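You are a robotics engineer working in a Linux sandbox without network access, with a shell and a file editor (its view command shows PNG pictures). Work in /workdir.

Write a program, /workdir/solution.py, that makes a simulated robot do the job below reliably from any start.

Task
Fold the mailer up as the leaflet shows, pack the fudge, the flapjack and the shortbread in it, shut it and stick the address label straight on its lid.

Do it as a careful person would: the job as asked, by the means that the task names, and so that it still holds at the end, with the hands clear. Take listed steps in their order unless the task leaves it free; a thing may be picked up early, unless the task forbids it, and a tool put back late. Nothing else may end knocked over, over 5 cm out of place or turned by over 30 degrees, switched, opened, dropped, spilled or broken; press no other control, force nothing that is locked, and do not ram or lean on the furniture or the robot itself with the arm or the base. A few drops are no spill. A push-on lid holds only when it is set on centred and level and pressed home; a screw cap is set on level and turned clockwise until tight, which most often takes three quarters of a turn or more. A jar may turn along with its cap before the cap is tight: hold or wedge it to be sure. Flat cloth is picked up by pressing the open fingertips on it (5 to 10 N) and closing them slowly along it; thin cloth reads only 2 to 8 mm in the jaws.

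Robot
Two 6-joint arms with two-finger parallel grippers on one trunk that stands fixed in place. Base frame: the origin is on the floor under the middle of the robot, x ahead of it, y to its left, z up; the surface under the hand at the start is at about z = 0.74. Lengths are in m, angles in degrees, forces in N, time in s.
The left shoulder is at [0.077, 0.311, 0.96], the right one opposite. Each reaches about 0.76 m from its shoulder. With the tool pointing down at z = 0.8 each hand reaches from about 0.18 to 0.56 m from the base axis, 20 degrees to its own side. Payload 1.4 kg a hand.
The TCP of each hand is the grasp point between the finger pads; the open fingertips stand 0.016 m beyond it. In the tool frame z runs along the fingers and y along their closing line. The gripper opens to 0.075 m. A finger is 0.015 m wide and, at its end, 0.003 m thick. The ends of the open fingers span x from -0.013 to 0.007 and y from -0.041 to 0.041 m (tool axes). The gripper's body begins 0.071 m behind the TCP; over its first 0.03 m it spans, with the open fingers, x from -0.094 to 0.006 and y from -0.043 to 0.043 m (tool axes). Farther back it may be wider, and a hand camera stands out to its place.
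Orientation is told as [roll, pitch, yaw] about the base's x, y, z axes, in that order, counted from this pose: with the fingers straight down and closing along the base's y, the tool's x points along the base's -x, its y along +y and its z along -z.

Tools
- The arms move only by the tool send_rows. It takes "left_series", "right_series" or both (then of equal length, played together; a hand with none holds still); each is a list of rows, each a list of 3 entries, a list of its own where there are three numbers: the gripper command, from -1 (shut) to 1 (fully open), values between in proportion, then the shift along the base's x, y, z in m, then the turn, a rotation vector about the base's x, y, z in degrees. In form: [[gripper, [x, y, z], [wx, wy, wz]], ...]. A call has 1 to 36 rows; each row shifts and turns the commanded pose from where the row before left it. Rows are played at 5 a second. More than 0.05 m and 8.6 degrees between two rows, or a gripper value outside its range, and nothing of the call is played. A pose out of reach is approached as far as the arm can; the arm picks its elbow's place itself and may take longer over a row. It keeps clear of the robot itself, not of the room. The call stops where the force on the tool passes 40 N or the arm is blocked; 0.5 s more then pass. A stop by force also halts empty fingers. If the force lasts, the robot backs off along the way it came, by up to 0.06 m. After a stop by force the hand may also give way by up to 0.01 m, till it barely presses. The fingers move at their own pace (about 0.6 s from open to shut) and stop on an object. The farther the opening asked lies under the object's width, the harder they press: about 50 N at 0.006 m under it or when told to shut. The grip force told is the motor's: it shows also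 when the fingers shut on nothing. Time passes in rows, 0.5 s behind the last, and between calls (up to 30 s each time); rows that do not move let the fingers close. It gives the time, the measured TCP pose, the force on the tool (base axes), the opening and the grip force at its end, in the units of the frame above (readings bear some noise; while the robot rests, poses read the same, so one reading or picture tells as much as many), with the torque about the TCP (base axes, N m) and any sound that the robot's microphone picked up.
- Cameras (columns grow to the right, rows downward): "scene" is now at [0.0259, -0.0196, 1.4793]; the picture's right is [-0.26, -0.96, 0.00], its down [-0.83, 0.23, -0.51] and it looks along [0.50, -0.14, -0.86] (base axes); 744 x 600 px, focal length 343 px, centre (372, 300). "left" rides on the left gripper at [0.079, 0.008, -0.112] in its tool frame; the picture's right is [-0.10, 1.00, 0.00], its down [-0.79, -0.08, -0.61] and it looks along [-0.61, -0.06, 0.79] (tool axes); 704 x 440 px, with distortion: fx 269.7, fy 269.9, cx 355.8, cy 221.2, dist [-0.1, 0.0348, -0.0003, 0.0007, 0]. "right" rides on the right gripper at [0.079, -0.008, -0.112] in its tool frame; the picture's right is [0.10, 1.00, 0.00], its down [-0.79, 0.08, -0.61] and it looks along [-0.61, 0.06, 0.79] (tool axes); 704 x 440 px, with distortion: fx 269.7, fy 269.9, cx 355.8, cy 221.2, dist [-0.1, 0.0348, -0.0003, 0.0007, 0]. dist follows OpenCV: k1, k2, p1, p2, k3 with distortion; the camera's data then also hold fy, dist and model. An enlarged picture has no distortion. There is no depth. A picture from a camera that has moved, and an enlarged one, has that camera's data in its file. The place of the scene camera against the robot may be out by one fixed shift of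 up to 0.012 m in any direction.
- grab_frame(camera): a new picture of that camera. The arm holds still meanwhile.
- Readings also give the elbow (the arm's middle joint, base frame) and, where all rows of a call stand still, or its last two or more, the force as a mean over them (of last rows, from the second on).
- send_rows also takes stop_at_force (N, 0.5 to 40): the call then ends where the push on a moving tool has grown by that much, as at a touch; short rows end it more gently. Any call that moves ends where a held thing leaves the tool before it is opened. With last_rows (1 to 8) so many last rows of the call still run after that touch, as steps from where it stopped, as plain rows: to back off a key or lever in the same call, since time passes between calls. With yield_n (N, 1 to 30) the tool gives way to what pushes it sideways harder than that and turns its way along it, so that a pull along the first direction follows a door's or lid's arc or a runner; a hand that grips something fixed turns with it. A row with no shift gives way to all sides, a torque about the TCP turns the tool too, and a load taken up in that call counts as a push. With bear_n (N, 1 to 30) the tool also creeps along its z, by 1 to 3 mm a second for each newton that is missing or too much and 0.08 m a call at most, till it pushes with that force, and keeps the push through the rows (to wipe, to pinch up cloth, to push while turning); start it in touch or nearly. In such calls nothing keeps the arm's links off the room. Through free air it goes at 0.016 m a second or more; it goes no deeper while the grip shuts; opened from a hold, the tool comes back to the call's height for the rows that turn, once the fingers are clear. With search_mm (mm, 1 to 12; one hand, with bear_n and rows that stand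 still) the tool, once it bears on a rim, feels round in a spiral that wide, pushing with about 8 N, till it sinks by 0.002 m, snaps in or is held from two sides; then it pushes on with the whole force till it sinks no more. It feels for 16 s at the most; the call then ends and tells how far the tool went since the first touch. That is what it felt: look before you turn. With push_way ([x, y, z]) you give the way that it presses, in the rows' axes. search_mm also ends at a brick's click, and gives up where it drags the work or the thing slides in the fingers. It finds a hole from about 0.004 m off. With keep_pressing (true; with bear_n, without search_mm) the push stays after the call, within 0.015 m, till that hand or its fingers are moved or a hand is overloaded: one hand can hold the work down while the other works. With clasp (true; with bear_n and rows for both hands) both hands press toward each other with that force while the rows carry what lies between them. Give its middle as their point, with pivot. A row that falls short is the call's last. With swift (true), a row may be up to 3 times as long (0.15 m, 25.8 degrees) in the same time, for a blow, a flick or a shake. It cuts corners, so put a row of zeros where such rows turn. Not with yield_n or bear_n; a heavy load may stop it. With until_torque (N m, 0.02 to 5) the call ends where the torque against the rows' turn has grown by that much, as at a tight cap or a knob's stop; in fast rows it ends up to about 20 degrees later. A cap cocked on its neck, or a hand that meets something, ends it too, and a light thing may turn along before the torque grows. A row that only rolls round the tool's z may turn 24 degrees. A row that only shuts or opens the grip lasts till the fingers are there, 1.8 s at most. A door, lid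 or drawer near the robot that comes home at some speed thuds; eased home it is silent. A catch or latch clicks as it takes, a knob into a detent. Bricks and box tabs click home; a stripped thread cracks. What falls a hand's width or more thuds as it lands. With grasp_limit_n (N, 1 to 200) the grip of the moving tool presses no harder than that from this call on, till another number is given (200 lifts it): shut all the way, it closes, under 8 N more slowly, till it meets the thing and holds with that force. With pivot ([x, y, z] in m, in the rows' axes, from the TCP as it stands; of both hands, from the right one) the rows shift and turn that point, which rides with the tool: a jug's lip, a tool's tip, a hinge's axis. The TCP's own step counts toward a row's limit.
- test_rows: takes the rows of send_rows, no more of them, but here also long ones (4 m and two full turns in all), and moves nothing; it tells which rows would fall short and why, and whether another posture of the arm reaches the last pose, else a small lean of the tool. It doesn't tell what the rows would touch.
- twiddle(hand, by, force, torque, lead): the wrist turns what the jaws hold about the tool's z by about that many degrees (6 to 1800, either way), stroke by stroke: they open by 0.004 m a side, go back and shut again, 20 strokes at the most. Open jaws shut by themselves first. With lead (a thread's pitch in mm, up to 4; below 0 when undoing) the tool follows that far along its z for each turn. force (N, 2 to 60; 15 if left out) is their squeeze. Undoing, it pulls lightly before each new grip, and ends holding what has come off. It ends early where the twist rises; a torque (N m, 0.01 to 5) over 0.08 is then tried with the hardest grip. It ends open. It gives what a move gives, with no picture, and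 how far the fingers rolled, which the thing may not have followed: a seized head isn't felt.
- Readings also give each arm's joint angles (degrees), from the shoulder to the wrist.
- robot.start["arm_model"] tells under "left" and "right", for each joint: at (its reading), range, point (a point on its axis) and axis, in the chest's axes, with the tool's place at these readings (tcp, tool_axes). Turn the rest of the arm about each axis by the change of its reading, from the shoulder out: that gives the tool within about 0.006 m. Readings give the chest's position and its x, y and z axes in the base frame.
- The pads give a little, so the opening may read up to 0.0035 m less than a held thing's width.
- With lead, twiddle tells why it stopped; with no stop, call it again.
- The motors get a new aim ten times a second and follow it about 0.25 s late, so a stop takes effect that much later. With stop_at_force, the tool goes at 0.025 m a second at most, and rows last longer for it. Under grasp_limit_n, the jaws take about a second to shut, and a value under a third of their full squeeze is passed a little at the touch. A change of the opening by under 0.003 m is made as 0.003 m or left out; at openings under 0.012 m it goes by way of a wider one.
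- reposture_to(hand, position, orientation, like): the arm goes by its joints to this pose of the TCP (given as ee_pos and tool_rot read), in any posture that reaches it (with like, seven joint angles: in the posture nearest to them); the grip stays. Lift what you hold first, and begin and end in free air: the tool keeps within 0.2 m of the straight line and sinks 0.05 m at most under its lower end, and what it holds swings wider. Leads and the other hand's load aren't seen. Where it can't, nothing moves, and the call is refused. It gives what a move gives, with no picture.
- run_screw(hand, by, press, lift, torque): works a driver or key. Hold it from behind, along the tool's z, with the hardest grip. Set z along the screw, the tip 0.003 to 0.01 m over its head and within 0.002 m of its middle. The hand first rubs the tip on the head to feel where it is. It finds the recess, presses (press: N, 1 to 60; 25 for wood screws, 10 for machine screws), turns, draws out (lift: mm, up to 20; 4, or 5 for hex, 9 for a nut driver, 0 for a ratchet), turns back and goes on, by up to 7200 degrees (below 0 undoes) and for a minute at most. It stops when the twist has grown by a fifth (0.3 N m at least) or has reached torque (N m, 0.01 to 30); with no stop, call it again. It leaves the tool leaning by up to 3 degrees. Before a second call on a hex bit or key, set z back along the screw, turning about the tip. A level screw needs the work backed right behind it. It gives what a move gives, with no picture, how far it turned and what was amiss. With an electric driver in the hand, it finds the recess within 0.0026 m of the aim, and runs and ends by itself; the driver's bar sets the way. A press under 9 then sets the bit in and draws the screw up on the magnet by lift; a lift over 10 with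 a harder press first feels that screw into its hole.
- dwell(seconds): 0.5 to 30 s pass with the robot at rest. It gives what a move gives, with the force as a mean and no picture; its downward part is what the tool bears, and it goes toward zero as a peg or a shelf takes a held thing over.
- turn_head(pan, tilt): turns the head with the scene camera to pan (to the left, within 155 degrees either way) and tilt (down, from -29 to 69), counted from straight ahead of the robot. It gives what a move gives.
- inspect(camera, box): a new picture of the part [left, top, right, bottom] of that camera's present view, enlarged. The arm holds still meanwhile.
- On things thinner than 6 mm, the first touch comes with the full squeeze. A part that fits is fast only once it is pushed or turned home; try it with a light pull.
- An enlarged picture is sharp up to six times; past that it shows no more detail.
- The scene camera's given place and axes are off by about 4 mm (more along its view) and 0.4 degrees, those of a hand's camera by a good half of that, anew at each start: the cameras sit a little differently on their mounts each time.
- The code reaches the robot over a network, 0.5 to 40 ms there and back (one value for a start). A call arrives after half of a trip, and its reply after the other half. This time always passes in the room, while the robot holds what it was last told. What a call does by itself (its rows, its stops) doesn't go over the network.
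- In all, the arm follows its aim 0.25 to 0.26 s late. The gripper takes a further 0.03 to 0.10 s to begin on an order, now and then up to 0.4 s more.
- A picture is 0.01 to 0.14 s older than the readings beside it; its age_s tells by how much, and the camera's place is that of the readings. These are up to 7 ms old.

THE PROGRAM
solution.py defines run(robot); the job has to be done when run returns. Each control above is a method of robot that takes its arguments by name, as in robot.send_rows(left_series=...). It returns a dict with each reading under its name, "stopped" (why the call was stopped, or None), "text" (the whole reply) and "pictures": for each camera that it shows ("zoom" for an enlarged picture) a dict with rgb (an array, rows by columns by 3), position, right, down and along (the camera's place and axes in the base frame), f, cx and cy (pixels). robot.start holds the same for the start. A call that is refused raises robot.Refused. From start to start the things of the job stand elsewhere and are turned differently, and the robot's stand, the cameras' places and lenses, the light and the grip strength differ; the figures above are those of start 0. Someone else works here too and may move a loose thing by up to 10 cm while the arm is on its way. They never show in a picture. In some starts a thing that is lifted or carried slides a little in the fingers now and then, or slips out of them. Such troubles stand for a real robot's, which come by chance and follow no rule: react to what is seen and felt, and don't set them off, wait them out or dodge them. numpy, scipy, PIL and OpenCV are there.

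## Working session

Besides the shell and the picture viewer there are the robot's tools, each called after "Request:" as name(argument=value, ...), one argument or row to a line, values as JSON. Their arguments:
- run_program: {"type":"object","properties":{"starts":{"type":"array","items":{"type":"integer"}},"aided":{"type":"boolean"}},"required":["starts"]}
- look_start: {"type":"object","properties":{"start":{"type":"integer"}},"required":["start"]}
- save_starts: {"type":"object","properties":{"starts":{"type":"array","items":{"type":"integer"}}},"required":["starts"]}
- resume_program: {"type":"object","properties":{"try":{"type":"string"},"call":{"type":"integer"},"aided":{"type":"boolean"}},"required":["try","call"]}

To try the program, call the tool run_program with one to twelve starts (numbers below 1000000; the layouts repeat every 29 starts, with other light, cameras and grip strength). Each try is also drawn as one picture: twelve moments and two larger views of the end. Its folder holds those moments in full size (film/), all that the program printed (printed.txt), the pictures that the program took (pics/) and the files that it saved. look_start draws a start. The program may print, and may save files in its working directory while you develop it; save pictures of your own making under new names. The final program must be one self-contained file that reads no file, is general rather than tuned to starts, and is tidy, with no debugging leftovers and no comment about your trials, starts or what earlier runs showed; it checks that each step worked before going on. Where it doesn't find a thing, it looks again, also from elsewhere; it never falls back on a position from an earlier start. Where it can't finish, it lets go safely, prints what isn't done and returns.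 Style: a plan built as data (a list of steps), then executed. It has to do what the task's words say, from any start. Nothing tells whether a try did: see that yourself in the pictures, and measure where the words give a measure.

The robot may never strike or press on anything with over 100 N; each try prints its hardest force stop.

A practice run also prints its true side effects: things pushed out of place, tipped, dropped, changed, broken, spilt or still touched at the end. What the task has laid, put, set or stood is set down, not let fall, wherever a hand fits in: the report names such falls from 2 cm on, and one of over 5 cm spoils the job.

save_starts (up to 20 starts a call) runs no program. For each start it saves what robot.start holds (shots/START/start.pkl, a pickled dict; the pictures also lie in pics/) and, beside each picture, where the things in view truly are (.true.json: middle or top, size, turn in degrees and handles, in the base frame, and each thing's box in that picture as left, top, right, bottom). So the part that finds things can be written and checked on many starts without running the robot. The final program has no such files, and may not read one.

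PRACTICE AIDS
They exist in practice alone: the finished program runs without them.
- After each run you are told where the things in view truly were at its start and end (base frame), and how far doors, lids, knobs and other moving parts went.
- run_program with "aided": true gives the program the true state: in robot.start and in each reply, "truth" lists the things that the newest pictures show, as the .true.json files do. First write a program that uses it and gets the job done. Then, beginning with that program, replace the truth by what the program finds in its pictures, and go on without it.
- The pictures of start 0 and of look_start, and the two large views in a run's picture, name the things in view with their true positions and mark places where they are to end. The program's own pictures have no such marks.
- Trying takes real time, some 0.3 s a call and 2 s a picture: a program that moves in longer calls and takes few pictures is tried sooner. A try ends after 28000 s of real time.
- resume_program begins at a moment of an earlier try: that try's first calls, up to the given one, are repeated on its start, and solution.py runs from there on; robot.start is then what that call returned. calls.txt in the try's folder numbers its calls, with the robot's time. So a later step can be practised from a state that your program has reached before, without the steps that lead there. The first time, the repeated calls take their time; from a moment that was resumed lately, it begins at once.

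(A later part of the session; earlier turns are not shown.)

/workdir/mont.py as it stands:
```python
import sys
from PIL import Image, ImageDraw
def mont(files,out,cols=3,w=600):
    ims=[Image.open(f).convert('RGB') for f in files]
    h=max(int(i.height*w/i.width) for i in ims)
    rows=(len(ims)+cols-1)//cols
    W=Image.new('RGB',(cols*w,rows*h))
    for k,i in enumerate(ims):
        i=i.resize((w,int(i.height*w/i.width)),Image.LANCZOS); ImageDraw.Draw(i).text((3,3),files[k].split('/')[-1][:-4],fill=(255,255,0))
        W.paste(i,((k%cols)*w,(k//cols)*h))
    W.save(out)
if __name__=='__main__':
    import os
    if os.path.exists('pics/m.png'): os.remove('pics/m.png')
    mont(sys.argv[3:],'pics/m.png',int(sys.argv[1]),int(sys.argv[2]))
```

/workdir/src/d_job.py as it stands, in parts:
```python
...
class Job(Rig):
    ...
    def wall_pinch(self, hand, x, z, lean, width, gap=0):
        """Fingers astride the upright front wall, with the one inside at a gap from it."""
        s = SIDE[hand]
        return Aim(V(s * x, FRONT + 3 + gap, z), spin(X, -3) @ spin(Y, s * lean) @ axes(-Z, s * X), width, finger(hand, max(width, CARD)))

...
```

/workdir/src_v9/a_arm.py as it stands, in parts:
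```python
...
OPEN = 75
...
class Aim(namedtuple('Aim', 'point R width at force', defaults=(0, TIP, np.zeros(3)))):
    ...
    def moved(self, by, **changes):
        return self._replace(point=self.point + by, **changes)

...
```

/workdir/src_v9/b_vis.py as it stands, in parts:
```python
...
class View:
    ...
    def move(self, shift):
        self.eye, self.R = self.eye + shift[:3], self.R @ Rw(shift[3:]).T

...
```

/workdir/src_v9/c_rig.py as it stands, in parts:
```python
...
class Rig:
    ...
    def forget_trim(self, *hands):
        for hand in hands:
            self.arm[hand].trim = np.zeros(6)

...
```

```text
truly, at the start (base frame, m): mailer middle [0.342, -0.012, 0.741], turned -87.0 degrees; fudge middle [0.237, 0.314, 0.756], turned -86.0 degrees; mailer inside top [0.346, -0.012, 0.743], turned -87.0 degrees; flapjack middle [0.323, 0.325, 0.756], turned -83.0 degrees; shortbread middle [0.409, 0.336, 0.756], turned -80.0 degrees; address label middle [0.349, -0.407, 0.815], turned -64.0 degrees; mailer front wall middle [0.247, -0.018, 0.741], turned to 0.0 degrees (shut 90.0, open 0.0); mailer right front ear middle [0.255, -0.14, 0.741], turned to -0.0 degrees (shut 90.0, open 0.0); mailer right outer wall middle [0.35, -0.145, 0.741], turned to 0.0 degrees (shut 90.0, open 0.0); orange t-shirt middle [0.32, 0.511, 0.751], its own corners (two of the hem, then the upper outer ends) [[0.44, 0.535, 0.753], [0.438, 0.47, 0.749], [0.352, 0.441, 0.749], [0.353, 0.584, 0.751]], the middle of its top edge [0.445, 0.514, 0.748], 27% lying open; mailer right wall top middle [0.353, -0.183, 0.741], turned to 0.0 degrees (shut 90.0, open 0.0); mailer left front ear middle [0.241, 0.104, 0.741], turned to -0.0 degrees (shut 90.0, open 0.0); mailer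 back wall middle [0.438, -0.007, 0.741], turned to -0.0 degrees (shut 90.0, open 0.0); mailer right inner wall middle [0.355, -0.22, 0.741], turned to 0.0 degrees (shut 90.0, open 0.0); mailer left outer wall middle [0.335, 0.12, 0.741], turned to 0.0 degrees (shut 90.0, open 0.0); mailer right back ear middle [0.444, -0.129, 0.741], turned to 0.0 degrees (shut 90.0, open 0.0)
truly, at the end (base frame, m): mailer middle [0.449, -0.03, 0.741], turned -91.0 degrees; mailer inside top [0.453, -0.03, 0.743], turned -91.0 degrees; shortbread middle [0.453, -0.029, 0.751], turned -2.0 degrees; address label middle [0.447, -0.052, 0.81], turned -90.0 degrees; label feeder middle [0.383, -0.391, 0.777], turned -64.0 degrees; home bakes board middle [0.323, 0.325, 0.744], turned -83.0 degrees; orange t-shirt middle [0.32, 0.511, 0.751], its own corners (two of the hem, then the upper outer ends) [[0.44, 0.535, 0.753], [0.438, 0.47, 0.749], [0.352, 0.441, 0.749], [0.353, 0.584, 0.751]], the middle of its top edge [0.445, 0.514, 0.748], 27% lying open; mailer right wall top middle [0.448, -0.126, 0.811], turned to 82.3 degrees (shut 90.0, open 0.0); mailer right front ear middle [0.414, -0.125, 0.775], turned to 89.6 degrees (shut 90.0, open 0.0); mailer right outer wall middle [0.448, -0.129, 0.776], turned to 89.7 degrees (shut 90.0, open 0.0); mailer right inner wall middle [0.448, -0.122, 0.777], turned to 98.0 degrees (shut 90.0, open 0.0); mailer right lid wing middle [0.449, -0.118, 0.782], turned to 88.1 degrees (shut 90.0, open 0.0); mailer left wall top middle [0.45, 0.065, 0.811], turned to 84.1 degrees (shut 90.0, open 0.0); mailer left front ear middle [0.416, 0.065, 0.775], turned to 89.6 degrees (shut 90.0, open 0.0); mailer left outer wall middle [0.45, 0.068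, 0.776], turned to 89.7 degrees (shut 90.0, open 0.0); mailer left inner wall middle [0.45, 0.061, 0.777], turned to 96.2 degrees (shut 90.0, open 0.0)
truly, parts that move: mailer front wall turns from 90 (shut) to 0 (open) degrees: 0 at the start, -37.5 to 91.4 on the way, 89.2 at the end; mailer right front ear turns from 90 (shut) to 0 (open) degrees: -0 at the start, -0 to 149.3 on the way, 89.6 at the end; mailer right outer wall turns from 90 (shut) to 0 (open) degrees: 0 at the start, -1.9 to 90.3 on the way, 89.7 at the end; mailer right wall top turns from 90 (shut) to 0 (open) degrees: 0 at the start, -0.1 to 99.2 on the way, 82.3 at the end; mailer left front ear turns from 90 (shut) to 0 (open) degrees: -0 at the start, -0 to 139.7 on the way, 89.6 at the end; mailer back wall turns from 90 (shut) to 0 (open) degrees: -0 at the start, -0.1 to 151.1 on the way, 91.1 at the end; mailer right inner wall turns from 90 (shut) to 0 (open) degrees: 0 at the start, -0.2 to 110.4 on the way, 98 at the end; mailer left outer wall turns from 90 (shut) to 0 (open) degrees: 0 at the start, -1.6 to 90.3 on the way, 89.7 at the end
Trying to pack the shortbread: the shortbread is not firmly in the jaws.
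The label lies 0.9 degrees off straight.
The mailer is folded, packed, shut and labelled.

start 270: the program ran to its end; ended at 667 s after 394 calls; force stops 0; side effects: none; picture: runs/117_start270/film.png
truly, at the start (base frame, m): mailer middle [0.391, -0.034, 0.741], turned -115.0 degrees; fudge middle [0.369, 0.288, 0.756], turned -83.0 degrees; mailer inside top [0.395, -0.036, 0.743], turned -115.0 degrees; flapjack middle [0.454, 0.304, 0.756], turned -80.0 degrees; shortbread middle [0.54, 0.319, 0.756], turned -77.0 degrees; address label middle [0.441, -0.409, 0.815], turned -95.0 degrees; mailer right front ear middle [0.253, -0.104, 0.741], turned to -0.0 degrees (shut 90.0, open 0.0); mailer right outer wall middle [0.334, -0.154, 0.741], turned to 0.0 degrees (shut 90.0, open 0.0); mailer front wall middle [0.305, 0.007, 0.741], turned to 0.0 degrees (shut 90.0, open 0.0); mailer right wall top middle [0.318, -0.188, 0.741], turned to 0.0 degrees (shut 90.0, open 0.0); mailer right inner wall middle [0.302, -0.222, 0.741], turned to 0.0 degrees (shut 90.0, open 0.0); mailer right back ear middle [0.424, -0.185, 0.741], turned to 0.0 degrees (shut 90.0, open 0.0); mailer back wall middle [0.478, -0.075, 0.741], turned to -0.0 degrees (shut 90.0, open 0.0); orange t-shirt middle [0.37, 0.511, 0.751], its own corners (two of the hem, then the upper outer ends) [[0.49, 0.535, 0.753], [0.488, 0.47, 0.749], [0.402, 0.441, 0.749], [0.403, 0.584, 0.751]], the middle of its top edge [0.495, 0.514, 0.748], 27% lying open; mailer left front ear middle [0.358, 0.117, 0.741], turned to -0.0 degrees (shut 90.0, open 0.0); mailer left outer wall middle [0.448, 0.086, 0.741], turned to 0.0 degrees (shut 90.0, open 0.0)
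truly, at the end (base frame, m): mailer middle [0.444, -0.029, 0.741], turned -92.0 degrees; shortbread middle [0.447, -0.028, 0.751], turned -3.0 degrees; address label middle [0.446, -0.05, 0.81], turned -91.0 degrees; label feeder middle [0.479, -0.413, 0.777], turned -95.0 degrees; orange t-shirt middle [0.37, 0.511, 0.751], its own corners (two of the hem, then the upper outer ends) [[0.49, 0.535, 0.753], [0.488, 0.47, 0.749], [0.402, 0.441, 0.749], [0.403, 0.584, 0.751]], the middle of its top edge [0.495, 0.514, 0.748], 27% lying open; home bakes board middle [0.454, 0.304, 0.744], turned -80.0 degrees; mailer right wall top middle [0.442, -0.124, 0.811], turned to 85.0 degrees (shut 90.0, open 0.0); mailer right front ear middle [0.407, -0.123, 0.775], turned to 89.6 degrees (shut 90.0, open 0.0); mailer right outer wall middle [0.442, -0.128, 0.776], turned to 89.7 degrees (shut 90.0, open 0.0); mailer right inner wall middle [0.442, -0.121, 0.777], turned to 95.3 degrees (shut 90.0, open 0.0); mailer right lid wing middle [0.443, -0.117, 0.782], turned to 88.1 degrees (shut 90.0, open 0.0); mailer left wall top middle [0.447, 0.066, 0.811], turned to 84.0 degrees (shut 90.0, open 0.0); mailer left front ear middle [0.413, 0.067, 0.775], turned to 89.6 degrees (shut 90.0, open 0.0); mailer left outer wall middle [0.447, 0.069, 0.776], turned to 89.7 degrees (shut 90.0, open 0.0); mailer left inner wall middle [0.447, 0.063, 0.777], turned to 96.3 degrees (shut 90.0, open 0.0); mailer left lid wing middle [0.448, 0.059, 0.782], turned to 88.2 degrees (shut 90.0, open 0.0)
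truly, parts that move: mailer right front ear turns from 90 (shut) to 0 (open) degrees: -0 at the start, -0 to 144.6 on the way, 89.6 at the end; mailer right outer wall turns from 90 (shut) to 0 (open) degrees: 0 at the start, -2.1 to 90.4 on the way, 89.7 at the end; mailer front wall turns from 90 (shut) to 0 (open) degrees: 0 at the start, -36.9 to 95 on the way, 89.3 at the end; mailer right wall top turns from 90 (shut) to 0 (open) degrees: 0 at the start, -0.1 to 99.2 on the way, 85 at the end; mailer right inner wall turns from 90 (shut) to 0 (open) degrees: 0 at the start, -0.1 to 110.6 on the way, 95.3 at the end; mailer right back ear turns from 90 (shut) to 0 (open) degrees: 0 at the start, -21.6 to 161.9 on the way, 89.6 at the end; mailer back wall turns from 90 (shut) to 0 (open) degrees: -0 at the start, -0.1 to 151.2 on the way, 91.1 at the end; mailer left front ear turns from 90 (shut) to 0 (open) degrees: -0 at the start, -0 to 137.6 on the way, 89.6 at the end
The label lies 0.1 degrees off straight.
The mailer is folded, packed, shut and labelled.

start 271: the program ran to its end; ended at 729 s after 423 calls; force stops 0; side effects: none; picture: runs/117_start271/film.png
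truly, at the start (base frame, m): mailer middle [0.353, 0.026, 0.741], turned -94.0 degrees; fudge middle [0.323, 0.333, 0.756], turned -92.0 degrees; mailer inside top [0.357, 0.026, 0.743], turned -94.0 degrees; flapjack middle [0.41, 0.334, 0.756], turned -89.0 degrees; shortbread middle [0.497, 0.336, 0.756], turned -86.0 degrees; address label middle [0.333, -0.325, 0.815], turned -107.0 degrees; mailer front wall middle [0.258, 0.032, 0.741], turned to 0.0 degrees (shut 90.0, open 0.0); mailer right front ear middle [0.25, -0.09, 0.741], turned to -0.0 degrees (shut 90.0, open 0.0); mailer right outer wall middle [0.344, -0.107, 0.741], turned to 0.0 degrees (shut 90.0, open 0.0); mailer right wall top middle [0.341, -0.145, 0.741], turned to 0.0 degrees (shut 90.0, open 0.0); mailer left front ear middle [0.267, 0.155, 0.741], turned to -0.0 degrees (shut 90.0, open 0.0); mailer back wall middle [0.449, 0.019, 0.741], turned to -0.0 degrees (shut 90.0, open 0.0); mailer right inner wall middle [0.339, -0.182, 0.741], turned to 0.0 degrees (shut 90.0, open 0.0); mailer left outer wall middle [0.362, 0.159, 0.741], turned to 0.0 degrees (shut 90.0, open 0.0); mailer right back ear middle [0.439, -0.103, 0.741], turned to 0.0 degrees (shut 90.0, open 0.0); mailer left inner wall middle [0.367, 0.233, 0.741], turned to 0.0 degrees (shut 90.0, open 0.0)
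truly, at the end (base frame, m): mailer middle [0.436, -0.037, 0.741], turned -92.0 degrees; mailer inside top [0.44, -0.037, 0.743], turned -92.0 degrees; shortbread middle [0.44, -0.034, 0.751], turned -3.0 degrees; address label middle [0.435, -0.058, 0.81], turned -91.0 degrees; label feeder middle [0.37, -0.336, 0.777], turned -107.0 degrees; home bakes board middle [0.41, 0.334, 0.744], turned -89.0 degrees; orange t-shirt middle [0.321, 0.561, 0.751], its own corners (two of the hem, then the upper outer ends) [[0.44, 0.585, 0.753], [0.438, 0.52, 0.749], [0.352, 0.491, 0.749], [0.353, 0.634, 0.751]], the middle of its top edge [0.446, 0.564, 0.748], 27% lying open; mailer right wall top middle [0.433, -0.132, 0.811], turned to 86.2 degrees (shut 90.0, open 0.0); mailer right front ear middle [0.399, -0.131, 0.775], turned to 89.6 degrees (shut 90.0, open 0.0); mailer right outer wall middle [0.433, -0.135, 0.776], turned to 89.7 degrees (shut 90.0, open 0.0); mailer right inner wall middle [0.434, -0.129, 0.777], turned to 94.1 degrees (shut 90.0, open 0.0); mailer right lid wing middle [0.434, -0.125, 0.782], turned to 88.1 degrees (shut 90.0, open 0.0); mailer left wall top middle [0.439, 0.058, 0.811], turned to 81.0 degrees (shut 90.0, open 0.0); mailer left front ear middle [0.405, 0.059, 0.775], turned to 89.6 degrees (shut 90.0, open 0.0); mailer left outer wall middle [0.439, 0.062, 0.776], turned to 89.7 degrees (shut 90.0, open 0.0); mailer left inner wall middle [0.439, 0.055, 0.778], turned to 98.4 degrees (shut 90.0, open 0.0)
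truly, parts that move: mailer front wall turns from 90 (shut) to 0 (open) degrees: 0 at the start, -37.5 to 92.1 on the way, 89.2 at the end; mailer right front ear turns from 90 (shut) to 0 (open) degrees: -0 at the start, -0 to 144.5 on the way, 89.6 at the end; mailer right outer wall turns from 90 (shut) to 0 (open) degrees: 0 at the start, -2.3 to 90.4 on the way, 89.7 at the end; mailer right wall top turns from 90 (shut) to 0 (open) degrees: 0 at the start, -0.1 to 99.2 on the way, 86.2 at the end; mailer left front ear turns from 90 (shut) to 0 (open) degrees: -0 at the start, -0 to 136.6 on the way, 89.6 at the end; mailer back wall turns from 90 (shut) to 0 (open) degrees: -0 at the start, -0.1 to 151.6 on the way, 91.1 at the end; mailer right inner wall turns from 90 (shut) to 0 (open) degrees: 0 at the start, -0.1 to 109.5 on the way, 94.1 at the end; mailer left outer wall turns from 90 (shut) to 0 (open) degrees: 0 at the start, -1.6 to 90.4 on the way, 89.7 at the end
The label lies 0.6 degrees off straight.
The mailer is folded, packed, shut and labelled.

start 272: the program ran to its end; ended at 675 s after 400 calls; force stops 0; side effects: none; picture: runs/117_start272/film.png
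truly, at the start (base frame, m): mailer middle [0.342, -0.106, 0.741], turned -85.0 degrees; fudge middle [0.335, 0.254, 0.756], turned -86.0 degrees; mailer inside top [0.346, -0.106, 0.743], turned -85.0 degrees; flapjack middle [0.422, 0.264, 0.756], turned -83.0 degrees; shortbread middle [0.508, 0.275, 0.756], turned -80.0 degrees; address label middle [0.362, -0.491, 0.815], turned -59.0 degrees; mailer left inner wall middle [0.325, 0.101, 0.741], turned to 0.0 degrees (shut 90.0, open 0.0); mailer left wall top middle [0.328, 0.064, 0.741], turned to 0.0 degrees (shut 90.0, open 0.0); mailer left outer wall middle [0.331, 0.026, 0.741], turned to 0.0 degrees (shut 90.0, open 0.0); mailer left front ear middle [0.237, 0.008, 0.741], turned to -0.0 degrees (shut 90.0, open 0.0); mailer left back ear middle [0.426, 0.023, 0.741], turned to 0.0 degrees (shut 90.0, open 0.0); mailer front wall middle [0.246, -0.114, 0.741], turned to 0.0 degrees (shut 90.0, open 0.0); mailer right front ear middle [0.257, -0.236, 0.741], turned to -0.0 degrees (shut 90.0, open 0.0); mailer right outer wall middle [0.352, -0.239, 0.741], turned to 0.0 degrees (shut 90.0, open 0.0); home bakes board middle [0.422, 0.264, 0.744], turned -83.0 degrees; mailer right wall top middle [0.355, -0.277, 0.741], turned to 0.0 degrees (shut 90.0, open 0.0)
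truly, at the end (base frame, m): mailer middle [0.451, -0.032, 0.741], turned -90.0 degrees; mailer inside top [0.455, -0.032, 0.743], turned -90.0 degrees; shortbread middle [0.456, -0.035, 0.751], turned -1.0 degrees; address label middle [0.451, -0.054, 0.81], turned -90.0 degrees; orange t-shirt middle [0.321, 0.461, 0.751], its own corners (two of the hem, then the upper outer ends) [[0.44, 0.485, 0.753], [0.438, 0.42, 0.749], [0.352, 0.391, 0.749], [0.353, 0.534, 0.751]], the middle of its top edge [0.446, 0.464, 0.748], 27% lying open; label feeder middle [0.394, -0.471, 0.777], turned -59.0 degrees; home bakes board middle [0.421, 0.264, 0.744], turned -83.0 degrees; mailer right wall top middle [0.45, -0.127, 0.811], turned to 84.3 degrees (shut 90.0, open 0.0); mailer right front ear middle [0.416, -0.126, 0.775], turned to 89.6 degrees (shut 90.0, open 0.0); mailer right outer wall middle [0.45, -0.13, 0.776], turned to 89.7 degrees (shut 90.0, open 0.0); mailer right inner wall middle [0.45, -0.123, 0.777], turned to 96.0 degrees (shut 90.0, open 0.0); mailer right lid wing middle [0.451, -0.119, 0.782], turned to 88.2 degrees (shut 90.0, open 0.0); mailer left wall top middle [0.451, 0.064, 0.811], turned to 87.6 degrees (shut 90.0, open 0.0); mailer left front ear middle [0.417, 0.064, 0.775], turned to 89.5 degrees (shut 90.0, open 0.0); mailer left outer wall middle [0.451, 0.067, 0.776], turned to 89.6 degrees (shut 90.0, open 0.0); mailer front wall middle [0.389, -0.031, 0.776], turned to 89.3 degrees (shut 90.0, open 0.0)
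truly, parts that move: mailer left inner wall turns from 90 (shut) to 0 (open) degrees: 0 at the start, 0 to 110.9 on the way, 92.8 at the end; mailer left wall top turns from 90 (shut) to 0 (open) degrees: 0 at the start, 0 to 99.5 on the way, 87.6 at the end; mailer left outer wall turns from 90 (shut) to 0 (open) degrees: 0 at the start, -2 to 90.4 on the way, 89.6 at the end; mailer left front ear turns from 90 (shut) to 0 (open) degrees: -0 at the start, -0 to 140.8 on the way, 89.5 at the end; mailer left back ear turns from 90 (shut) to 0 (open) degrees: 0 at the start, -49.3 to 161.7 on the way, 89.6 at the end; mailer front wall turns from 90 (shut) to 0 (open) degrees: 0 at the start, -41.2 to 91.5 on the way, 89.3 at the end; mailer right front ear turns from 90 (shut) to 0 (open) degrees: -0 at the start, -0 to 143.6 on the way, 89.6 at the end; mailer right outer wall turns from 90 (shut) to 0 (open) degrees: 0 at the start, -2.4 to 90.3 on the way, 89.7 at the end
The label lies 0.3 degrees off straight.
The mailer is folded, packed, shut and labelled.
```

```bash
cd /workdir; F=$(for s in $(seq 261 272); do ls runs/117_start$s/pics/*zoom.png | tail -1; done); python3 mont.py 4 400 $F; cp pics/m.png pics/end.png; F=$(for s in $(seq 261 272); do ls runs/117_start$s/pics/*zoom.png | tail -16 | head -1; done); python3 mont.py 4 400 $F
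```

```text
(no output)
```

View /workdir/pics/end.png

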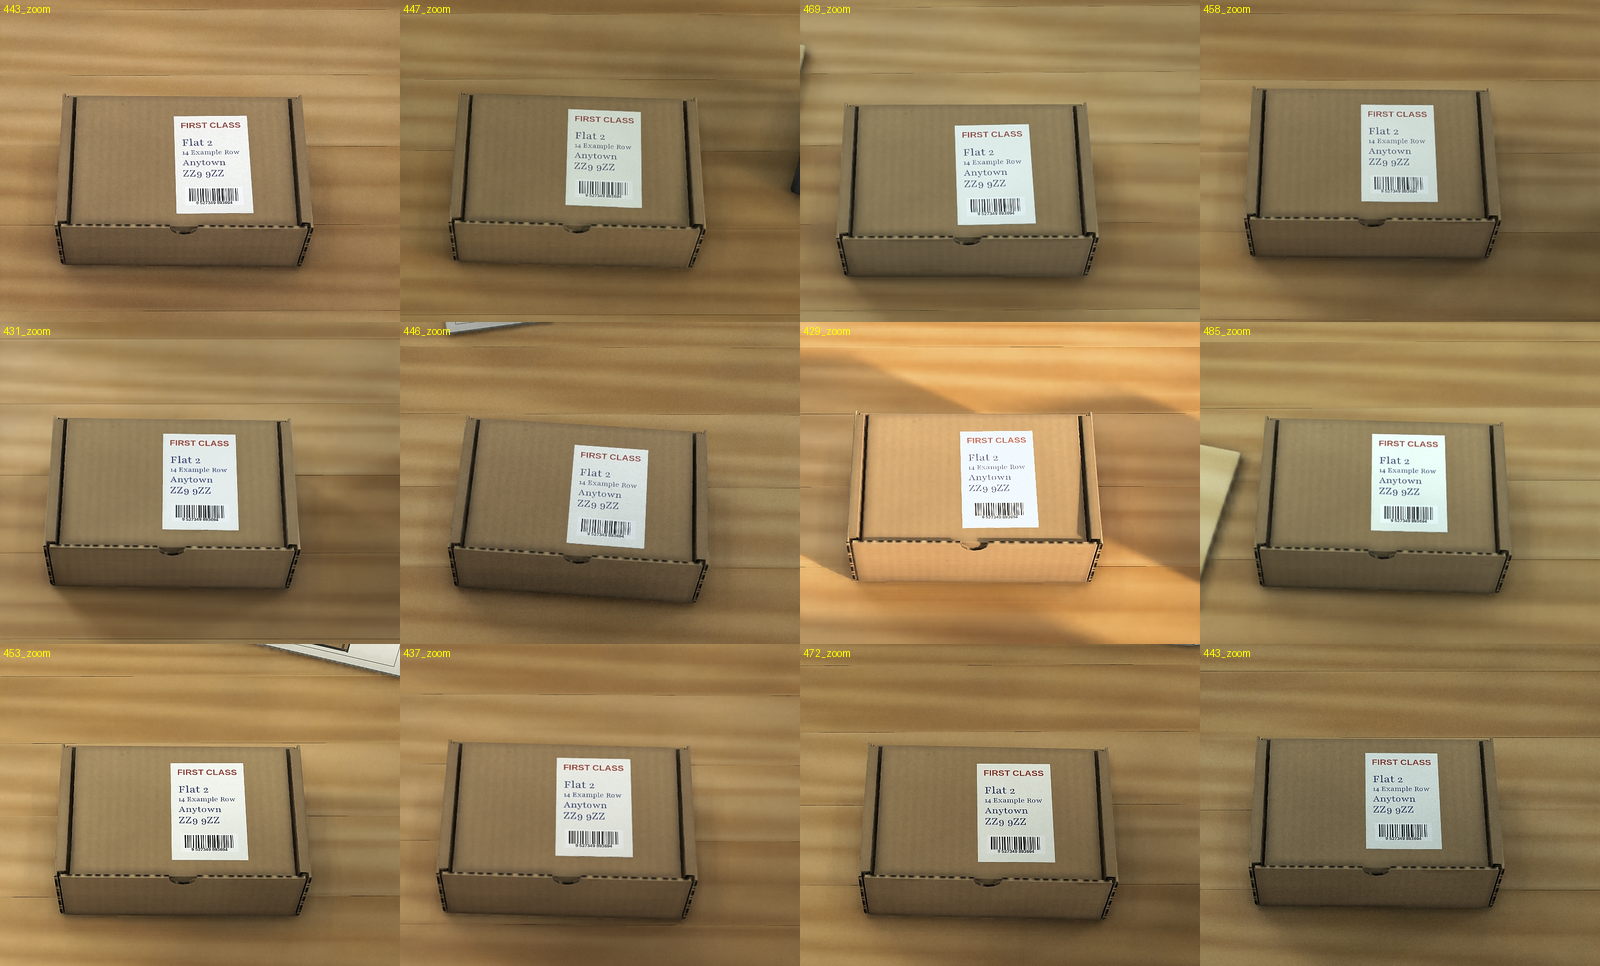

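View /workdir/pics/m.png

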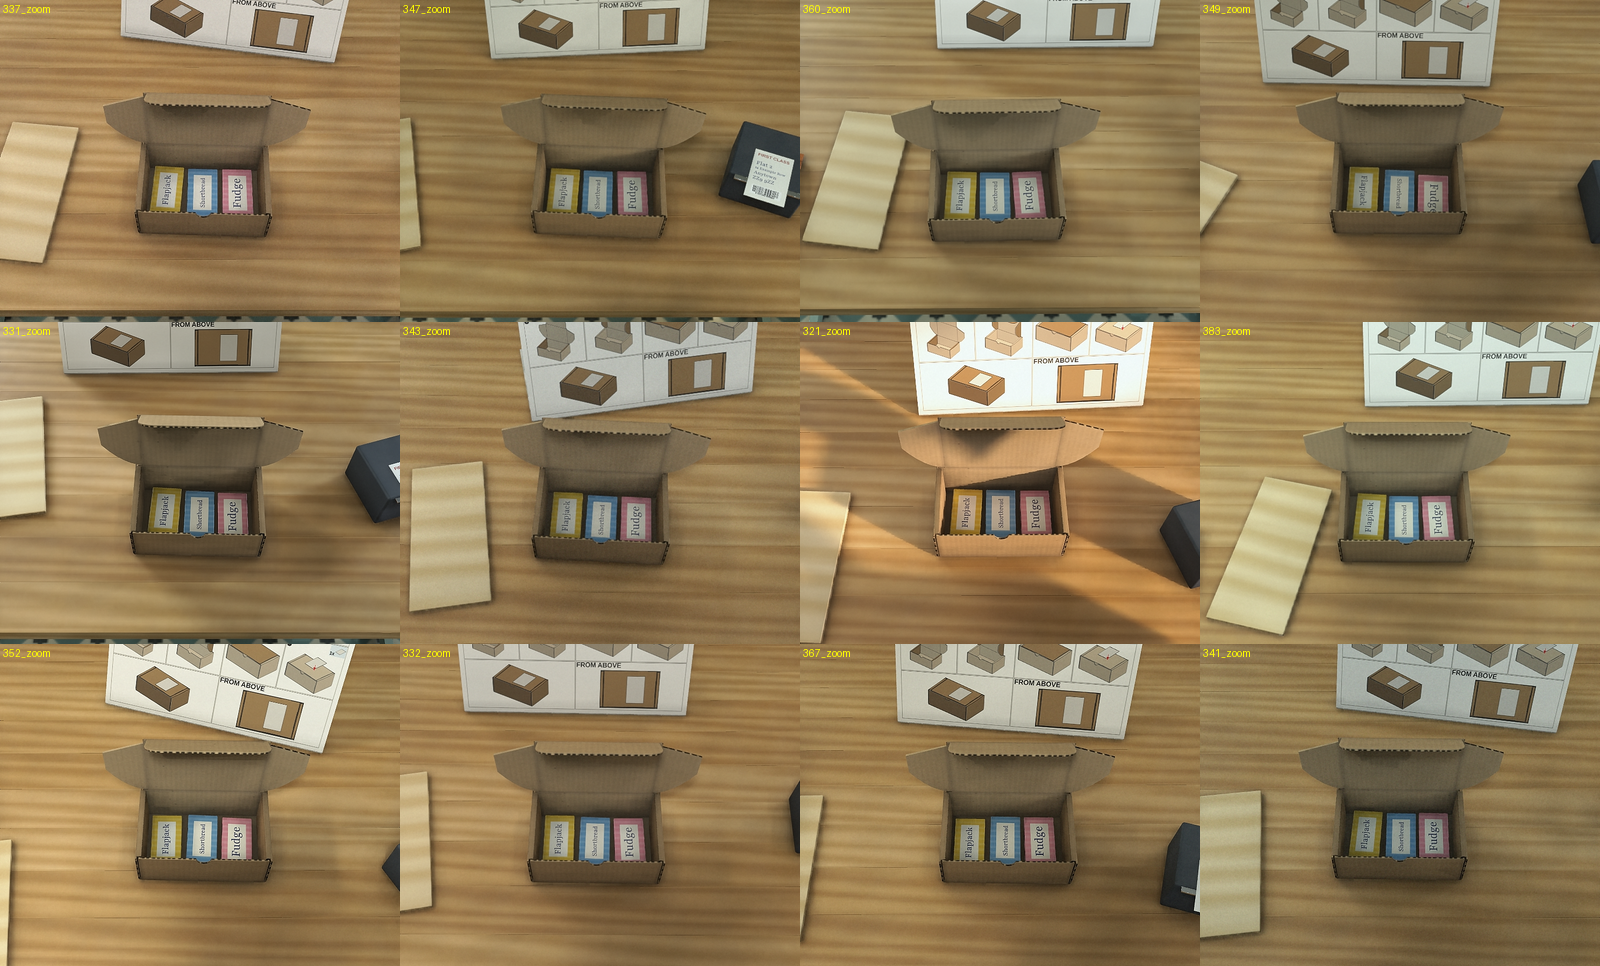

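```bash
cd /workdir; printf "TRIES=6\nLAST=2\nLAG=True\n" > e.py; ./mk; sed -n '30,75p' runs/117_start263/calls.txt | tr '\n' ';'
```

```text
30 26.6 s inspect;31 28.1 s send_rows;32 28.2 s grab_frame;33 29.0 s inspect;34 33.3 s send_rows;35 36.8 s send_rows;36 38.4 s send_rows;37 40.6 s send_rows;38 40.6 s grab_frame;39 41.3 s inspect;40 44.0 s send_rows;41 44.0 s inspect;42 44.2 s grab_frame;43 45.5 s send_rows;44 46.4 s send_rows;45 48.8 s send_rows;46 50.5 s send_rows;47 53.0 s send_rows;48 55.2 s send_rows;49 57.3 s send_rows;50 59.0 s send_rows;51 60.4 s send_rows;52 63.3 s send_rows;53 63.3 s grab_frame;54 64.7 s send_rows;55 65.7 s send_rows;56 68.0 s send_rows;57 69.7 s send_rows;58 72.5 s send_rows;59 75.4 s send_rows;60 75.4 s grab_frame;61 76.9 s send_rows;62 77.8 s send_rows;63 80.1 s send_rows;64 81.9 s send_rows;65 85.1 s send_rows;66 88.0 s send_rows;67 88.1 s grab_frame;68 89.4 s send_rows;69 90.3 s send_rows;70 92.0 s send_rows;71 94.7 s send_rows;72 96.3 s send_rows;73 97.6 s send_rows;74 99.3 s send_rows;75 100.1 s send_rows;
```

Request:
run_program(
  starts=[263,266],
  aided=true,
)

```text
start 263: the program ran to its end; ended at 99 s after 74 calls; force stops 0; side effects: bakes box front is still touched; picture: runs/118_start263/film.png
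truly, at the start (base frame, m): mailer middle [0.441, -0.147, 0.741], turned -88.0 degrees; fudge middle [0.406, 0.218, 0.756], turned -101.0 degrees; mailer inside top [0.445, -0.147, 0.743], turned -88.0 degrees; flapjack middle [0.493, 0.206, 0.756], turned -98.0 degrees; shortbread middle [0.579, 0.194, 0.756], turned -95.0 degrees; address label middle [0.461, -0.51, 0.815], turned -57.0 degrees; mailer front wall middle [0.346, -0.15, 0.741], turned to 0.0 degrees (shut 90.0, open 0.0); mailer right front ear middle [0.351, -0.273, 0.741], turned to -0.0 degrees (shut 90.0, open 0.0); mailer left front ear middle [0.342, -0.028, 0.741], turned to -0.0 degrees (shut 90.0, open 0.0); orange t-shirt middle [0.42, 0.411, 0.751], its own corners (two of the hem, then the upper outer ends) [[0.54, 0.435, 0.753], [0.538, 0.37, 0.749], [0.452, 0.341, 0.749], [0.453, 0.484, 0.751]], the middle of its top edge [0.546, 0.414, 0.748], 27% lying open; mailer right outer wall middle [0.446, -0.28, 0.741], turned to 0.0 degrees (shut 90.0, open 0.0); mailer left outer wall middle [0.437, -0.014, 0.741], turned to 0.0 degrees (shut 90.0, open 0.0); mailer right wall top middle [0.447, -0.318, 0.741], turned to 0.0 degrees (shut 90.0, open 0.0); mailer back wall middle [0.537, -0.144, 0.741], turned to -0.0 degrees (shut 90.0, open 0.0); mailer left wall top middle [0.435, 0.024, 0.741], turned to 0.0 degrees (shut 90.0, open 0.0); mailer right inner wall middle [0.449, -0.355, 0.741], turned to 0.0 degrees (shut 90.0, open 0.0)
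truly, at the end (base frame, m): mailer middle [0.365, -0.103, 0.744], turned -89.0 degrees; fudge middle [0.406, 0.218, 0.756], turned -101.0 degrees; mailer inside top [0.369, -0.103, 0.745], turned -89.0 degrees; flapjack middle [0.493, 0.206, 0.756], turned -98.0 degrees; shortbread middle [0.579, 0.194, 0.756], turned -95.0 degrees; address label middle [0.461, -0.51, 0.815], turned -57.0 degrees; mailer right front ear middle [0.303, -0.226, 0.78], turned to 0.1 degrees (shut 90.0, open 0.0); mailer front wall middle [0.302, -0.103, 0.78], turned to 86.3 degrees (shut 90.0, open 0.0); mailer right outer wall middle [0.366, -0.236, 0.746], turned to 0.3 degrees (shut 90.0, open 0.0); mailer right wall top middle [0.366, -0.274, 0.746], turned to -0.1 degrees (shut 90.0, open 0.0); mailer right inner wall middle [0.367, -0.311, 0.747], turned to -0.1 degrees (shut 90.0, open 0.0); mailer right back ear middle [0.46, -0.224, 0.744], turned to 0.1 degrees (shut 90.0, open 0.0); mailer back wall middle [0.461, -0.102, 0.742], turned to 1.4 degrees (shut 90.0, open 0.0); mailer left front ear middle [0.301, 0.02, 0.778], turned to 0.1 degrees (shut 90.0, open 0.0); mailer left outer wall middle [0.364, 0.03, 0.743], turned to 0.7 degrees (shut 90.0, open 0.0); mailer left back ear middle [0.458, 0.021, 0.742], turned to 0.8 degrees (shut 90.0, open 0.0)
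truly, parts that move: mailer front wall turns from 90 (shut) to 0 (open) degrees: 0 at the start, 0 to 88.2 on the way, 86.3 at the end; mailer right front ear turns from 90 (shut) to 0 (open) degrees: -0 at the start, -0 to 0.1 on the way, 0.1 at the end; mailer left front ear turns from 90 (shut) to 0 (open) degrees: -0 at the start, -0 to 0.1 on the way, 0.1 at the end; mailer right outer wall turns from 90 (shut) to 0 (open) degrees: 0 at the start, 0 to 0.3 on the way, 0.3 at the end; mailer left outer wall turns from 90 (shut) to 0 (open) degrees: 0 at the start, 0 to 0.7 on the way, 0.7 at the end; mailer right wall top turns from 90 (shut) to 0 (open) degrees: 0 at the start, -0.1 to 0 on the way, -0.1 at the end; mailer back wall turns from 90 (shut) to 0 (open) degrees: -0 at the start, -0.2 to 1.4 on the way, 1.4 at the end; mailer left wall top turns from 90 (shut) to 0 (open) degrees: 0 at the start, -0.1 to 0 on the way, -0.1 at the end

start 266: the program ran to its end; ended at 87 s after 68 calls; force stops 0; side effects: bakes box front is still touched; picture: runs/118_start266/film.png
truly, at the start (base frame, m): mailer middle [0.383, -0.176, 0.741], turned -106.0 degrees; fudge middle [0.341, 0.196, 0.756], turned -85.0 degrees; mailer inside top [0.387, -0.177, 0.743], turned -106.0 degrees; flapjack middle [0.428, 0.209, 0.756], turned -82.0 degrees; shortbread middle [0.514, 0.221, 0.756], turned -79.0 degrees; address label middle [0.402, -0.502, 0.815], turned -90.0 degrees; mailer front wall middle [0.291, -0.15, 0.741], turned to 0.0 degrees (shut 90.0, open 0.0); mailer left front ear middle [0.326, -0.032, 0.741], turned to -0.0 degrees (shut 90.0, open 0.0); mailer right front ear middle [0.258, -0.268, 0.741], turned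 to -0.0 degrees (shut 90.0, open 0.0); mailer right outer wall middle [0.347, -0.304, 0.741], turned to 0.0 degrees (shut 90.0, open 0.0); mailer left inner wall middle [0.44, 0.024, 0.741], turned to 0.0 degrees (shut 90.0, open 0.0); mailer back wall middle [0.476, -0.203, 0.741], turned to -0.0 degrees (shut 90.0, open 0.0); mailer left wall top middle [0.43, -0.012, 0.741], turned to 0.0 degrees (shut 90.0, open 0.0); mailer left outer wall middle [0.42, -0.048, 0.741], turned to 0.0 degrees (shut 90.0, open 0.0); mailer right wall top middle [0.336, -0.34, 0.741], turned to 0.0 degrees (shut 90.0, open 0.0); home bakes board middle [0.428, 0.209, 0.744], turned -82.0 degrees
truly, at the end (base frame, m): mailer middle [0.363, -0.136, 0.744], turned -93.0 degrees; fudge middle [0.341, 0.196, 0.756], turned -85.0 degrees; mailer inside top [0.367, -0.136, 0.745], turned -93.0 degrees; flapjack middle [0.428, 0.209, 0.756], turned -82.0 degrees; shortbread middle [0.514, 0.221, 0.756], turned -79.0 degrees; address label middle [0.402, -0.502, 0.815], turned -90.0 degrees; mailer right front ear middle [0.295, -0.256, 0.78], turned to 0.2 degrees (shut 90.0, open 0.0); mailer front wall middle [0.3, -0.133, 0.78], turned to 85.6 degrees (shut 90.0, open 0.0); mailer right outer wall middle [0.357, -0.269, 0.744], turned to 0.1 degrees (shut 90.0, open 0.0); mailer right wall top middle [0.355, -0.307, 0.745], turned to -0.1 degrees (shut 90.0, open 0.0); mailer right inner wall middle [0.353, -0.344, 0.745], turned to -0.1 degrees (shut 90.0, open 0.0); mailer right back ear middle [0.452, -0.263, 0.742], turned to 0.1 degrees (shut 90.0, open 0.0); mailer back wall middle [0.459, -0.141, 0.742], turned to 2.1 degrees (shut 90.0, open 0.0); mailer left front ear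 middle [0.306, -0.011, 0.779], turned to -0.0 degrees (shut 90.0, open 0.0); mailer left outer wall middle [0.369, -0.003, 0.744], turned to 0.4 degrees (shut 90.0, open 0.0); orange t-shirt middle [0.32, 0.411, 0.751], its own corners (two of the hem, then the upper outer ends) [[0.44, 0.435, 0.753], [0.438, 0.37, 0.749], [0.352, 0.341, 0.749], [0.353, 0.484, 0.751]], the middle of its top edge [0.446, 0.414, 0.748], 27% lying open
truly, parts that move: mailer front wall turns from 90 (shut) to 0 (open) degrees: 0 at the start, 0 to 92.4 on the way, 85.6 at the end; mailer left front ear turns from 90 (shut) to 0 (open) degrees: -0 at the start, -0 to -0 on the way, -0 at the end; mailer right front ear turns from 90 (shut) to 0 (open) degrees: -0 at the start, -0 to 0.2 on the way, 0.2 at the end; mailer right outer wall turns from 90 (shut) to 0 (open) degrees: 0 at the start, 0 to 0.1 on the way, 0.1 at the end; mailer left inner wall turns from 90 (shut) to 0 (open) degrees: 0 at the start, 0 to 0 on the way, 0 at the end; mailer back wall turns from 90 (shut) to 0 (open) degrees: -0 at the start, -0.1 to 2.1 on the way, 2.1 at the end; mailer left wall top turns from 90 (shut) to 0 (open) degrees: 0 at the start, -0.1 to 0 on the way, -0.1 at the end; mailer left outer wall turns from 90 (shut) to 0 (open) degrees: 0 at the start, 0 to 0.6 on the way, 0.4 at the end
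```

```bash
cd /workdir; sed -n '67,112p' runs/117_start263/calls.txt | awk '{printf "%s %s %s; ", $1,$2,$4}'; echo; echo; sed -n '50,85p' runs/117_start266/calls.txt | awk '{printf "%s %s %s; ", $1,$2,$4}'; echo; grep -a "grip_front\|slide\|draw_in" runs/118_start263/log.txt runs/118_start266/log.txt | sed -E 's/(fear|bear|outer|top|inner|wing)[LR]=[0-9]+ ?//g; s/LAB\([^)]*\) ?//' | cut -c22-260
```

```text
67 88.1 grab_frame; 68 89.4 send_rows; 69 90.3 send_rows; 70 92.0 send_rows; 71 94.7 send_rows; 72 96.3 send_rows; 73 97.6 send_rows; 74 99.3 send_rows; 75 100.1 send_rows; 76 100.8 reposture_to; 77 102.9 send_rows; 78 103.7 reposture_to; 79 103.7 inspect; 80 105.5 send_rows; 81 108.0 send_rows; 82 110.7 send_rows; 83 112.3 send_rows; 84 113.6 send_rows; 85 115.3 send_rows; 86 116.1 send_rows; 87 116.8 reposture_to; 88 119.5 send_rows; 89 120.2 reposture_to; 90 120.2 inspect; 91 121.6 send_rows; 92 124.1 send_rows; 93 127.5 send_rows; 94 128.2 send_rows; 95 130.6 send_rows; 96 132.7 send_rows; 97 136.2 send_rows; 98 138.1 send_rows; 99 141.3 send_rows; 100 142.4 send_rows; 101 144.7 send_rows; 102 146.9 send_rows; 103 157.4 dwell; 104 161.9 send_rows; 105 164.0 send_rows; 106 166.5 send_rows; 107 166.6 inspect; 108 168.4 send_rows; 109 174.0 send_rows; 110 176.3 send_rows; 111 178.7 send_rows; 112 179.8 send_rows; 

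50 55.6 send_rows; 51 57.4 send_rows; 52 60.1 send_rows; 53 63.0 send_rows; 54 63.1 grab_frame; 55 64.6 send_rows; 56 65.5 send_rows; 57 67.9 send_rows; 58 69.8 send_rows; 59 73.2 send_rows; 60 74.1 send_rows; 61 77.0 send_rows; 62 77.1 grab_frame; 63 78.5 send_rows; 64 79.4 send_rows; 65 80.1 reposture_to; 66 81.9 send_rows; 67 85.2 send_rows; 68 86.8 send_rows; 69 88.0 send_rows; 70 89.1 send_rows; 71 89.8 send_rows; 72 91.8 send_rows; 73 94.2 send_rows; 74 95.3 send_rows; 75 96.6 send_rows; 76 98.0 send_rows; 77 99.1 send_rows; 78 99.8 send_rows; 79 100.5 reposture_to; 80 102.8 send_rows; 81 103.5 reposture_to; 82 103.5 inspect; 83 105.1 send_rows; 84 107.7 send_rows; 85 111.0 send_rows; 
.txt:71 93s grip_front:1056 r [-1.   0.5  2. ][ 0.2 -0.2  0. ] F[0 0 3] w75.0/0 lag[-0.37, 0.32, 0.18, -0.2, -0.28, -0.35][ 10   7 131  42  64 -82] M(395 -147 1|-90 t0) [0.814, 0.816] front=36
.txt:72 96s grip_front:1057 r [-6.9 18.9 16.5][3.9 1.8 0.2] F[ 0 -3 10] w2.2/50 lag[-0.03, 2.43, 1.13, 0.59, 1.12, 0.1][  9  22 128  27  63 -83] M(415 -143 0|-91 t0) [0.814, 0.816] front=88
.txt:73 97s grip_front:1062 r [-3.8  4.5  4. ][0.9 1.6 0.2] F[ 0 -4 -2] w2.0/50 lag[0.31, 0.39, 0.25, 0.36, 1.46, 0.37][ 10  22 127  28  63 -82] M(417 -140 2|-91 t1) [0.814, 0.816] front=87
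.txt:74 99s slide:1095 r [-3.8  9.4  5.4][ 1.6  1.4 -0. ] F[1 0 2] w2.0/50 lag[0.45, 0.5, 0.66, 0.66, 0.78, 0.33][ 20  13 139  20  65 -73] M(365 -103 3|-89 t2) [0.814, 0.816] front=86
.txt:65 81s grip_front:1056 r [0.6 0.5 0.9][ 0.1 -0.2 -0.1] F[-1 -1  2] w74.9/0 lag[-0.0, 0.16, 0.09, -0.18, -0.23, -0.05][ 10  -1 140  37  65 -63] M(378 -174 1|-106 t0) [0.814, 0.816] front=45
.txt:66 84s grip_front:1057 r [-2.8  6.8  4. ][1.7 0.6 0.1] F[-1 -2  1] w2.1/55 lag[-0.05, 0.8, 0.08, 0.85, -0.11, 0.09][  7  17 139  19  65 -67] M(386 -174 1|-106 t0) [0.814, 0.816] front=90
.txt:67 85s grip_front:1062 r [-1.3  2.   1.6][0.1 0.5 0.4] F[1 4 0] w2.1/54 lag[0.25, 0.03, 0.43, -0.38, 0.55, 0.61][  8  16 140  18  65 -67] M(387 -174 1|-106 t1) [0.814, 0.816] front=89
.txt:68 87s slide:1095 r [-3.4  8.7  4.9][ 1.5  0.8 -0.4] F[-1  1  2] w2.1/54 lag[0.24, 0.7, 0.52, 0.6, -0.02, -0.12][ 12  15 140  22  64 -76] M(363 -136 3|-93 t2) [0.814, 0.816] front=86 back=2
```

```bash
cd /workdir; cat > e.py <<'E'
TRIES=6
def grip_front(self, hand, x, z, lean):
    def pinch(*how):
        return self.wall_pinch(hand, x, z, lean, *how)
    wide = OPEN
    self.forget_trim(hand)
    self.move({hand: [pinch(wide, 5).moved((130 - z) * Z), pinch(wide, 5).moved((80 - z) * Z)]})
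    self.move({hand: [pinch(wide, 5)]}, step=25, grasp_limit_n=200)
    for width in list(np.arange(wide - 12, 8, -7)) + [0]:
        self.move({hand: [pinch(width)]})
    raise SystemExit
Dev.grip_front = grip_front
E
./mk 118_start263 01
```

```text
resume 118_start263 69
```

Request:
resume_program(
  try="118_start263",
  call=69,
  aided=true,
)

```text
start 263: the program ran to its end; ended at 105 s after 12 calls; force stops 0; side effects: bakes box front is still touched; picture: runs/119_start263/film.png
truly, at the start (base frame, m): mailer middle [0.441, -0.147, 0.741], turned -88.0 degrees; fudge middle [0.406, 0.218, 0.756], turned -101.0 degrees; mailer inside top [0.445, -0.147, 0.743], turned -88.0 degrees; flapjack middle [0.493, 0.206, 0.756], turned -98.0 degrees; shortbread middle [0.579, 0.194, 0.756], turned -95.0 degrees; address label middle [0.461, -0.51, 0.815], turned -57.0 degrees; mailer front wall middle [0.346, -0.15, 0.741], turned to 0.0 degrees (shut 90.0, open 0.0); mailer right front ear middle [0.351, -0.273, 0.741], turned to -0.0 degrees (shut 90.0, open 0.0); mailer left front ear middle [0.342, -0.028, 0.741], turned to -0.0 degrees (shut 90.0, open 0.0); orange t-shirt middle [0.42, 0.411, 0.751], its own corners (two of the hem, then the upper outer ends) [[0.54, 0.435, 0.753], [0.538, 0.37, 0.749], [0.452, 0.341, 0.749], [0.453, 0.484, 0.751]], the middle of its top edge [0.546, 0.414, 0.748], 27% lying open; mailer right outer wall middle [0.446, -0.28, 0.741], turned to 0.0 degrees (shut 90.0, open 0.0); mailer left outer wall middle [0.437, -0.014, 0.741], turned to 0.0 degrees (shut 90.0, open 0.0); mailer right wall top middle [0.447, -0.318, 0.741], turned to 0.0 degrees (shut 90.0, open 0.0); mailer back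 wall middle [0.537, -0.144, 0.741], turned to -0.0 degrees (shut 90.0, open 0.0); mailer left wall top middle [0.435, 0.024, 0.741], turned to 0.0 degrees (shut 90.0, open 0.0); mailer right inner wall middle [0.449, -0.355, 0.741], turned to 0.0 degrees (shut 90.0, open 0.0)
truly, at the end (base frame, m): mailer middle [0.414, -0.145, 0.741], turned -90.0 degrees; fudge middle [0.406, 0.218, 0.756], turned -101.0 degrees; mailer inside top [0.418, -0.145, 0.743], turned -90.0 degrees; flapjack middle [0.493, 0.206, 0.756], turned -98.0 degrees; shortbread middle [0.579, 0.194, 0.756], turned -95.0 degrees; address label middle [0.461, -0.51, 0.815], turned -57.0 degrees; mailer right front ear middle [0.35, -0.267, 0.775], turned to 0.1 degrees (shut 90.0, open 0.0); mailer front wall middle [0.351, -0.144, 0.776], turned to 87.7 degrees (shut 90.0, open 0.0); mailer right outer wall middle [0.413, -0.278, 0.742], turned to 0.2 degrees (shut 90.0, open 0.0); mailer right wall top middle [0.413, -0.316, 0.742], turned to -0.1 degrees (shut 90.0, open 0.0); mailer right inner wall middle [0.413, -0.353, 0.742], turned to -0.1 degrees (shut 90.0, open 0.0); mailer right back ear middle [0.508, -0.268, 0.742], turned to 0.2 degrees (shut 90.0, open 0.0); mailer back wall middle [0.51, -0.145, 0.742], turned to 0.0 degrees (shut 90.0, open 0.0); mailer left front ear middle [0.352, -0.022, 0.775], turned to 0.1 degrees (shut 90.0, open 0.0); mailer left outer wall middle [0.415, -0.012, 0.742], turned to 0.1 degrees (shut 90.0, open 0.0); mailer left back ear middle [0.51, -0.023, 0.742], turned to 0.1 degrees (shut 90.0, open 0.0)
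truly, parts that move: mailer front wall turns from 90 (shut) to 0 (open) degrees: 0 at the start, 0 to 87.7 on the way, 87.7 at the end; mailer right front ear turns from 90 (shut) to 0 (open) degrees: -0 at the start, -0 to 0.1 on the way, 0.1 at the end; mailer left front ear turns from 90 (shut) to 0 (open) degrees: -0 at the start, -0 to 0.1 on the way, 0.1 at the end; mailer right outer wall turns from 90 (shut) to 0 (open) degrees: 0 at the start, 0 to 0.2 on the way, 0.2 at the end; mailer left outer wall turns from 90 (shut) to 0 (open) degrees: 0 at the start, 0 to 0.5 on the way, 0.1 at the end; mailer right wall top turns from 90 (shut) to 0 (open) degrees: 0 at the start, -0.2 to 0 on the way, -0.1 at the end; mailer back wall turns from 90 (shut) to 0 (open) degrees: -0 at the start, -0.2 to 2.3 on the way, 0 at the end; mailer left wall top turns from 90 (shut) to 0 (open) degrees: 0 at the start, -0.1 to 0 on the way, -0.1 at the end
```

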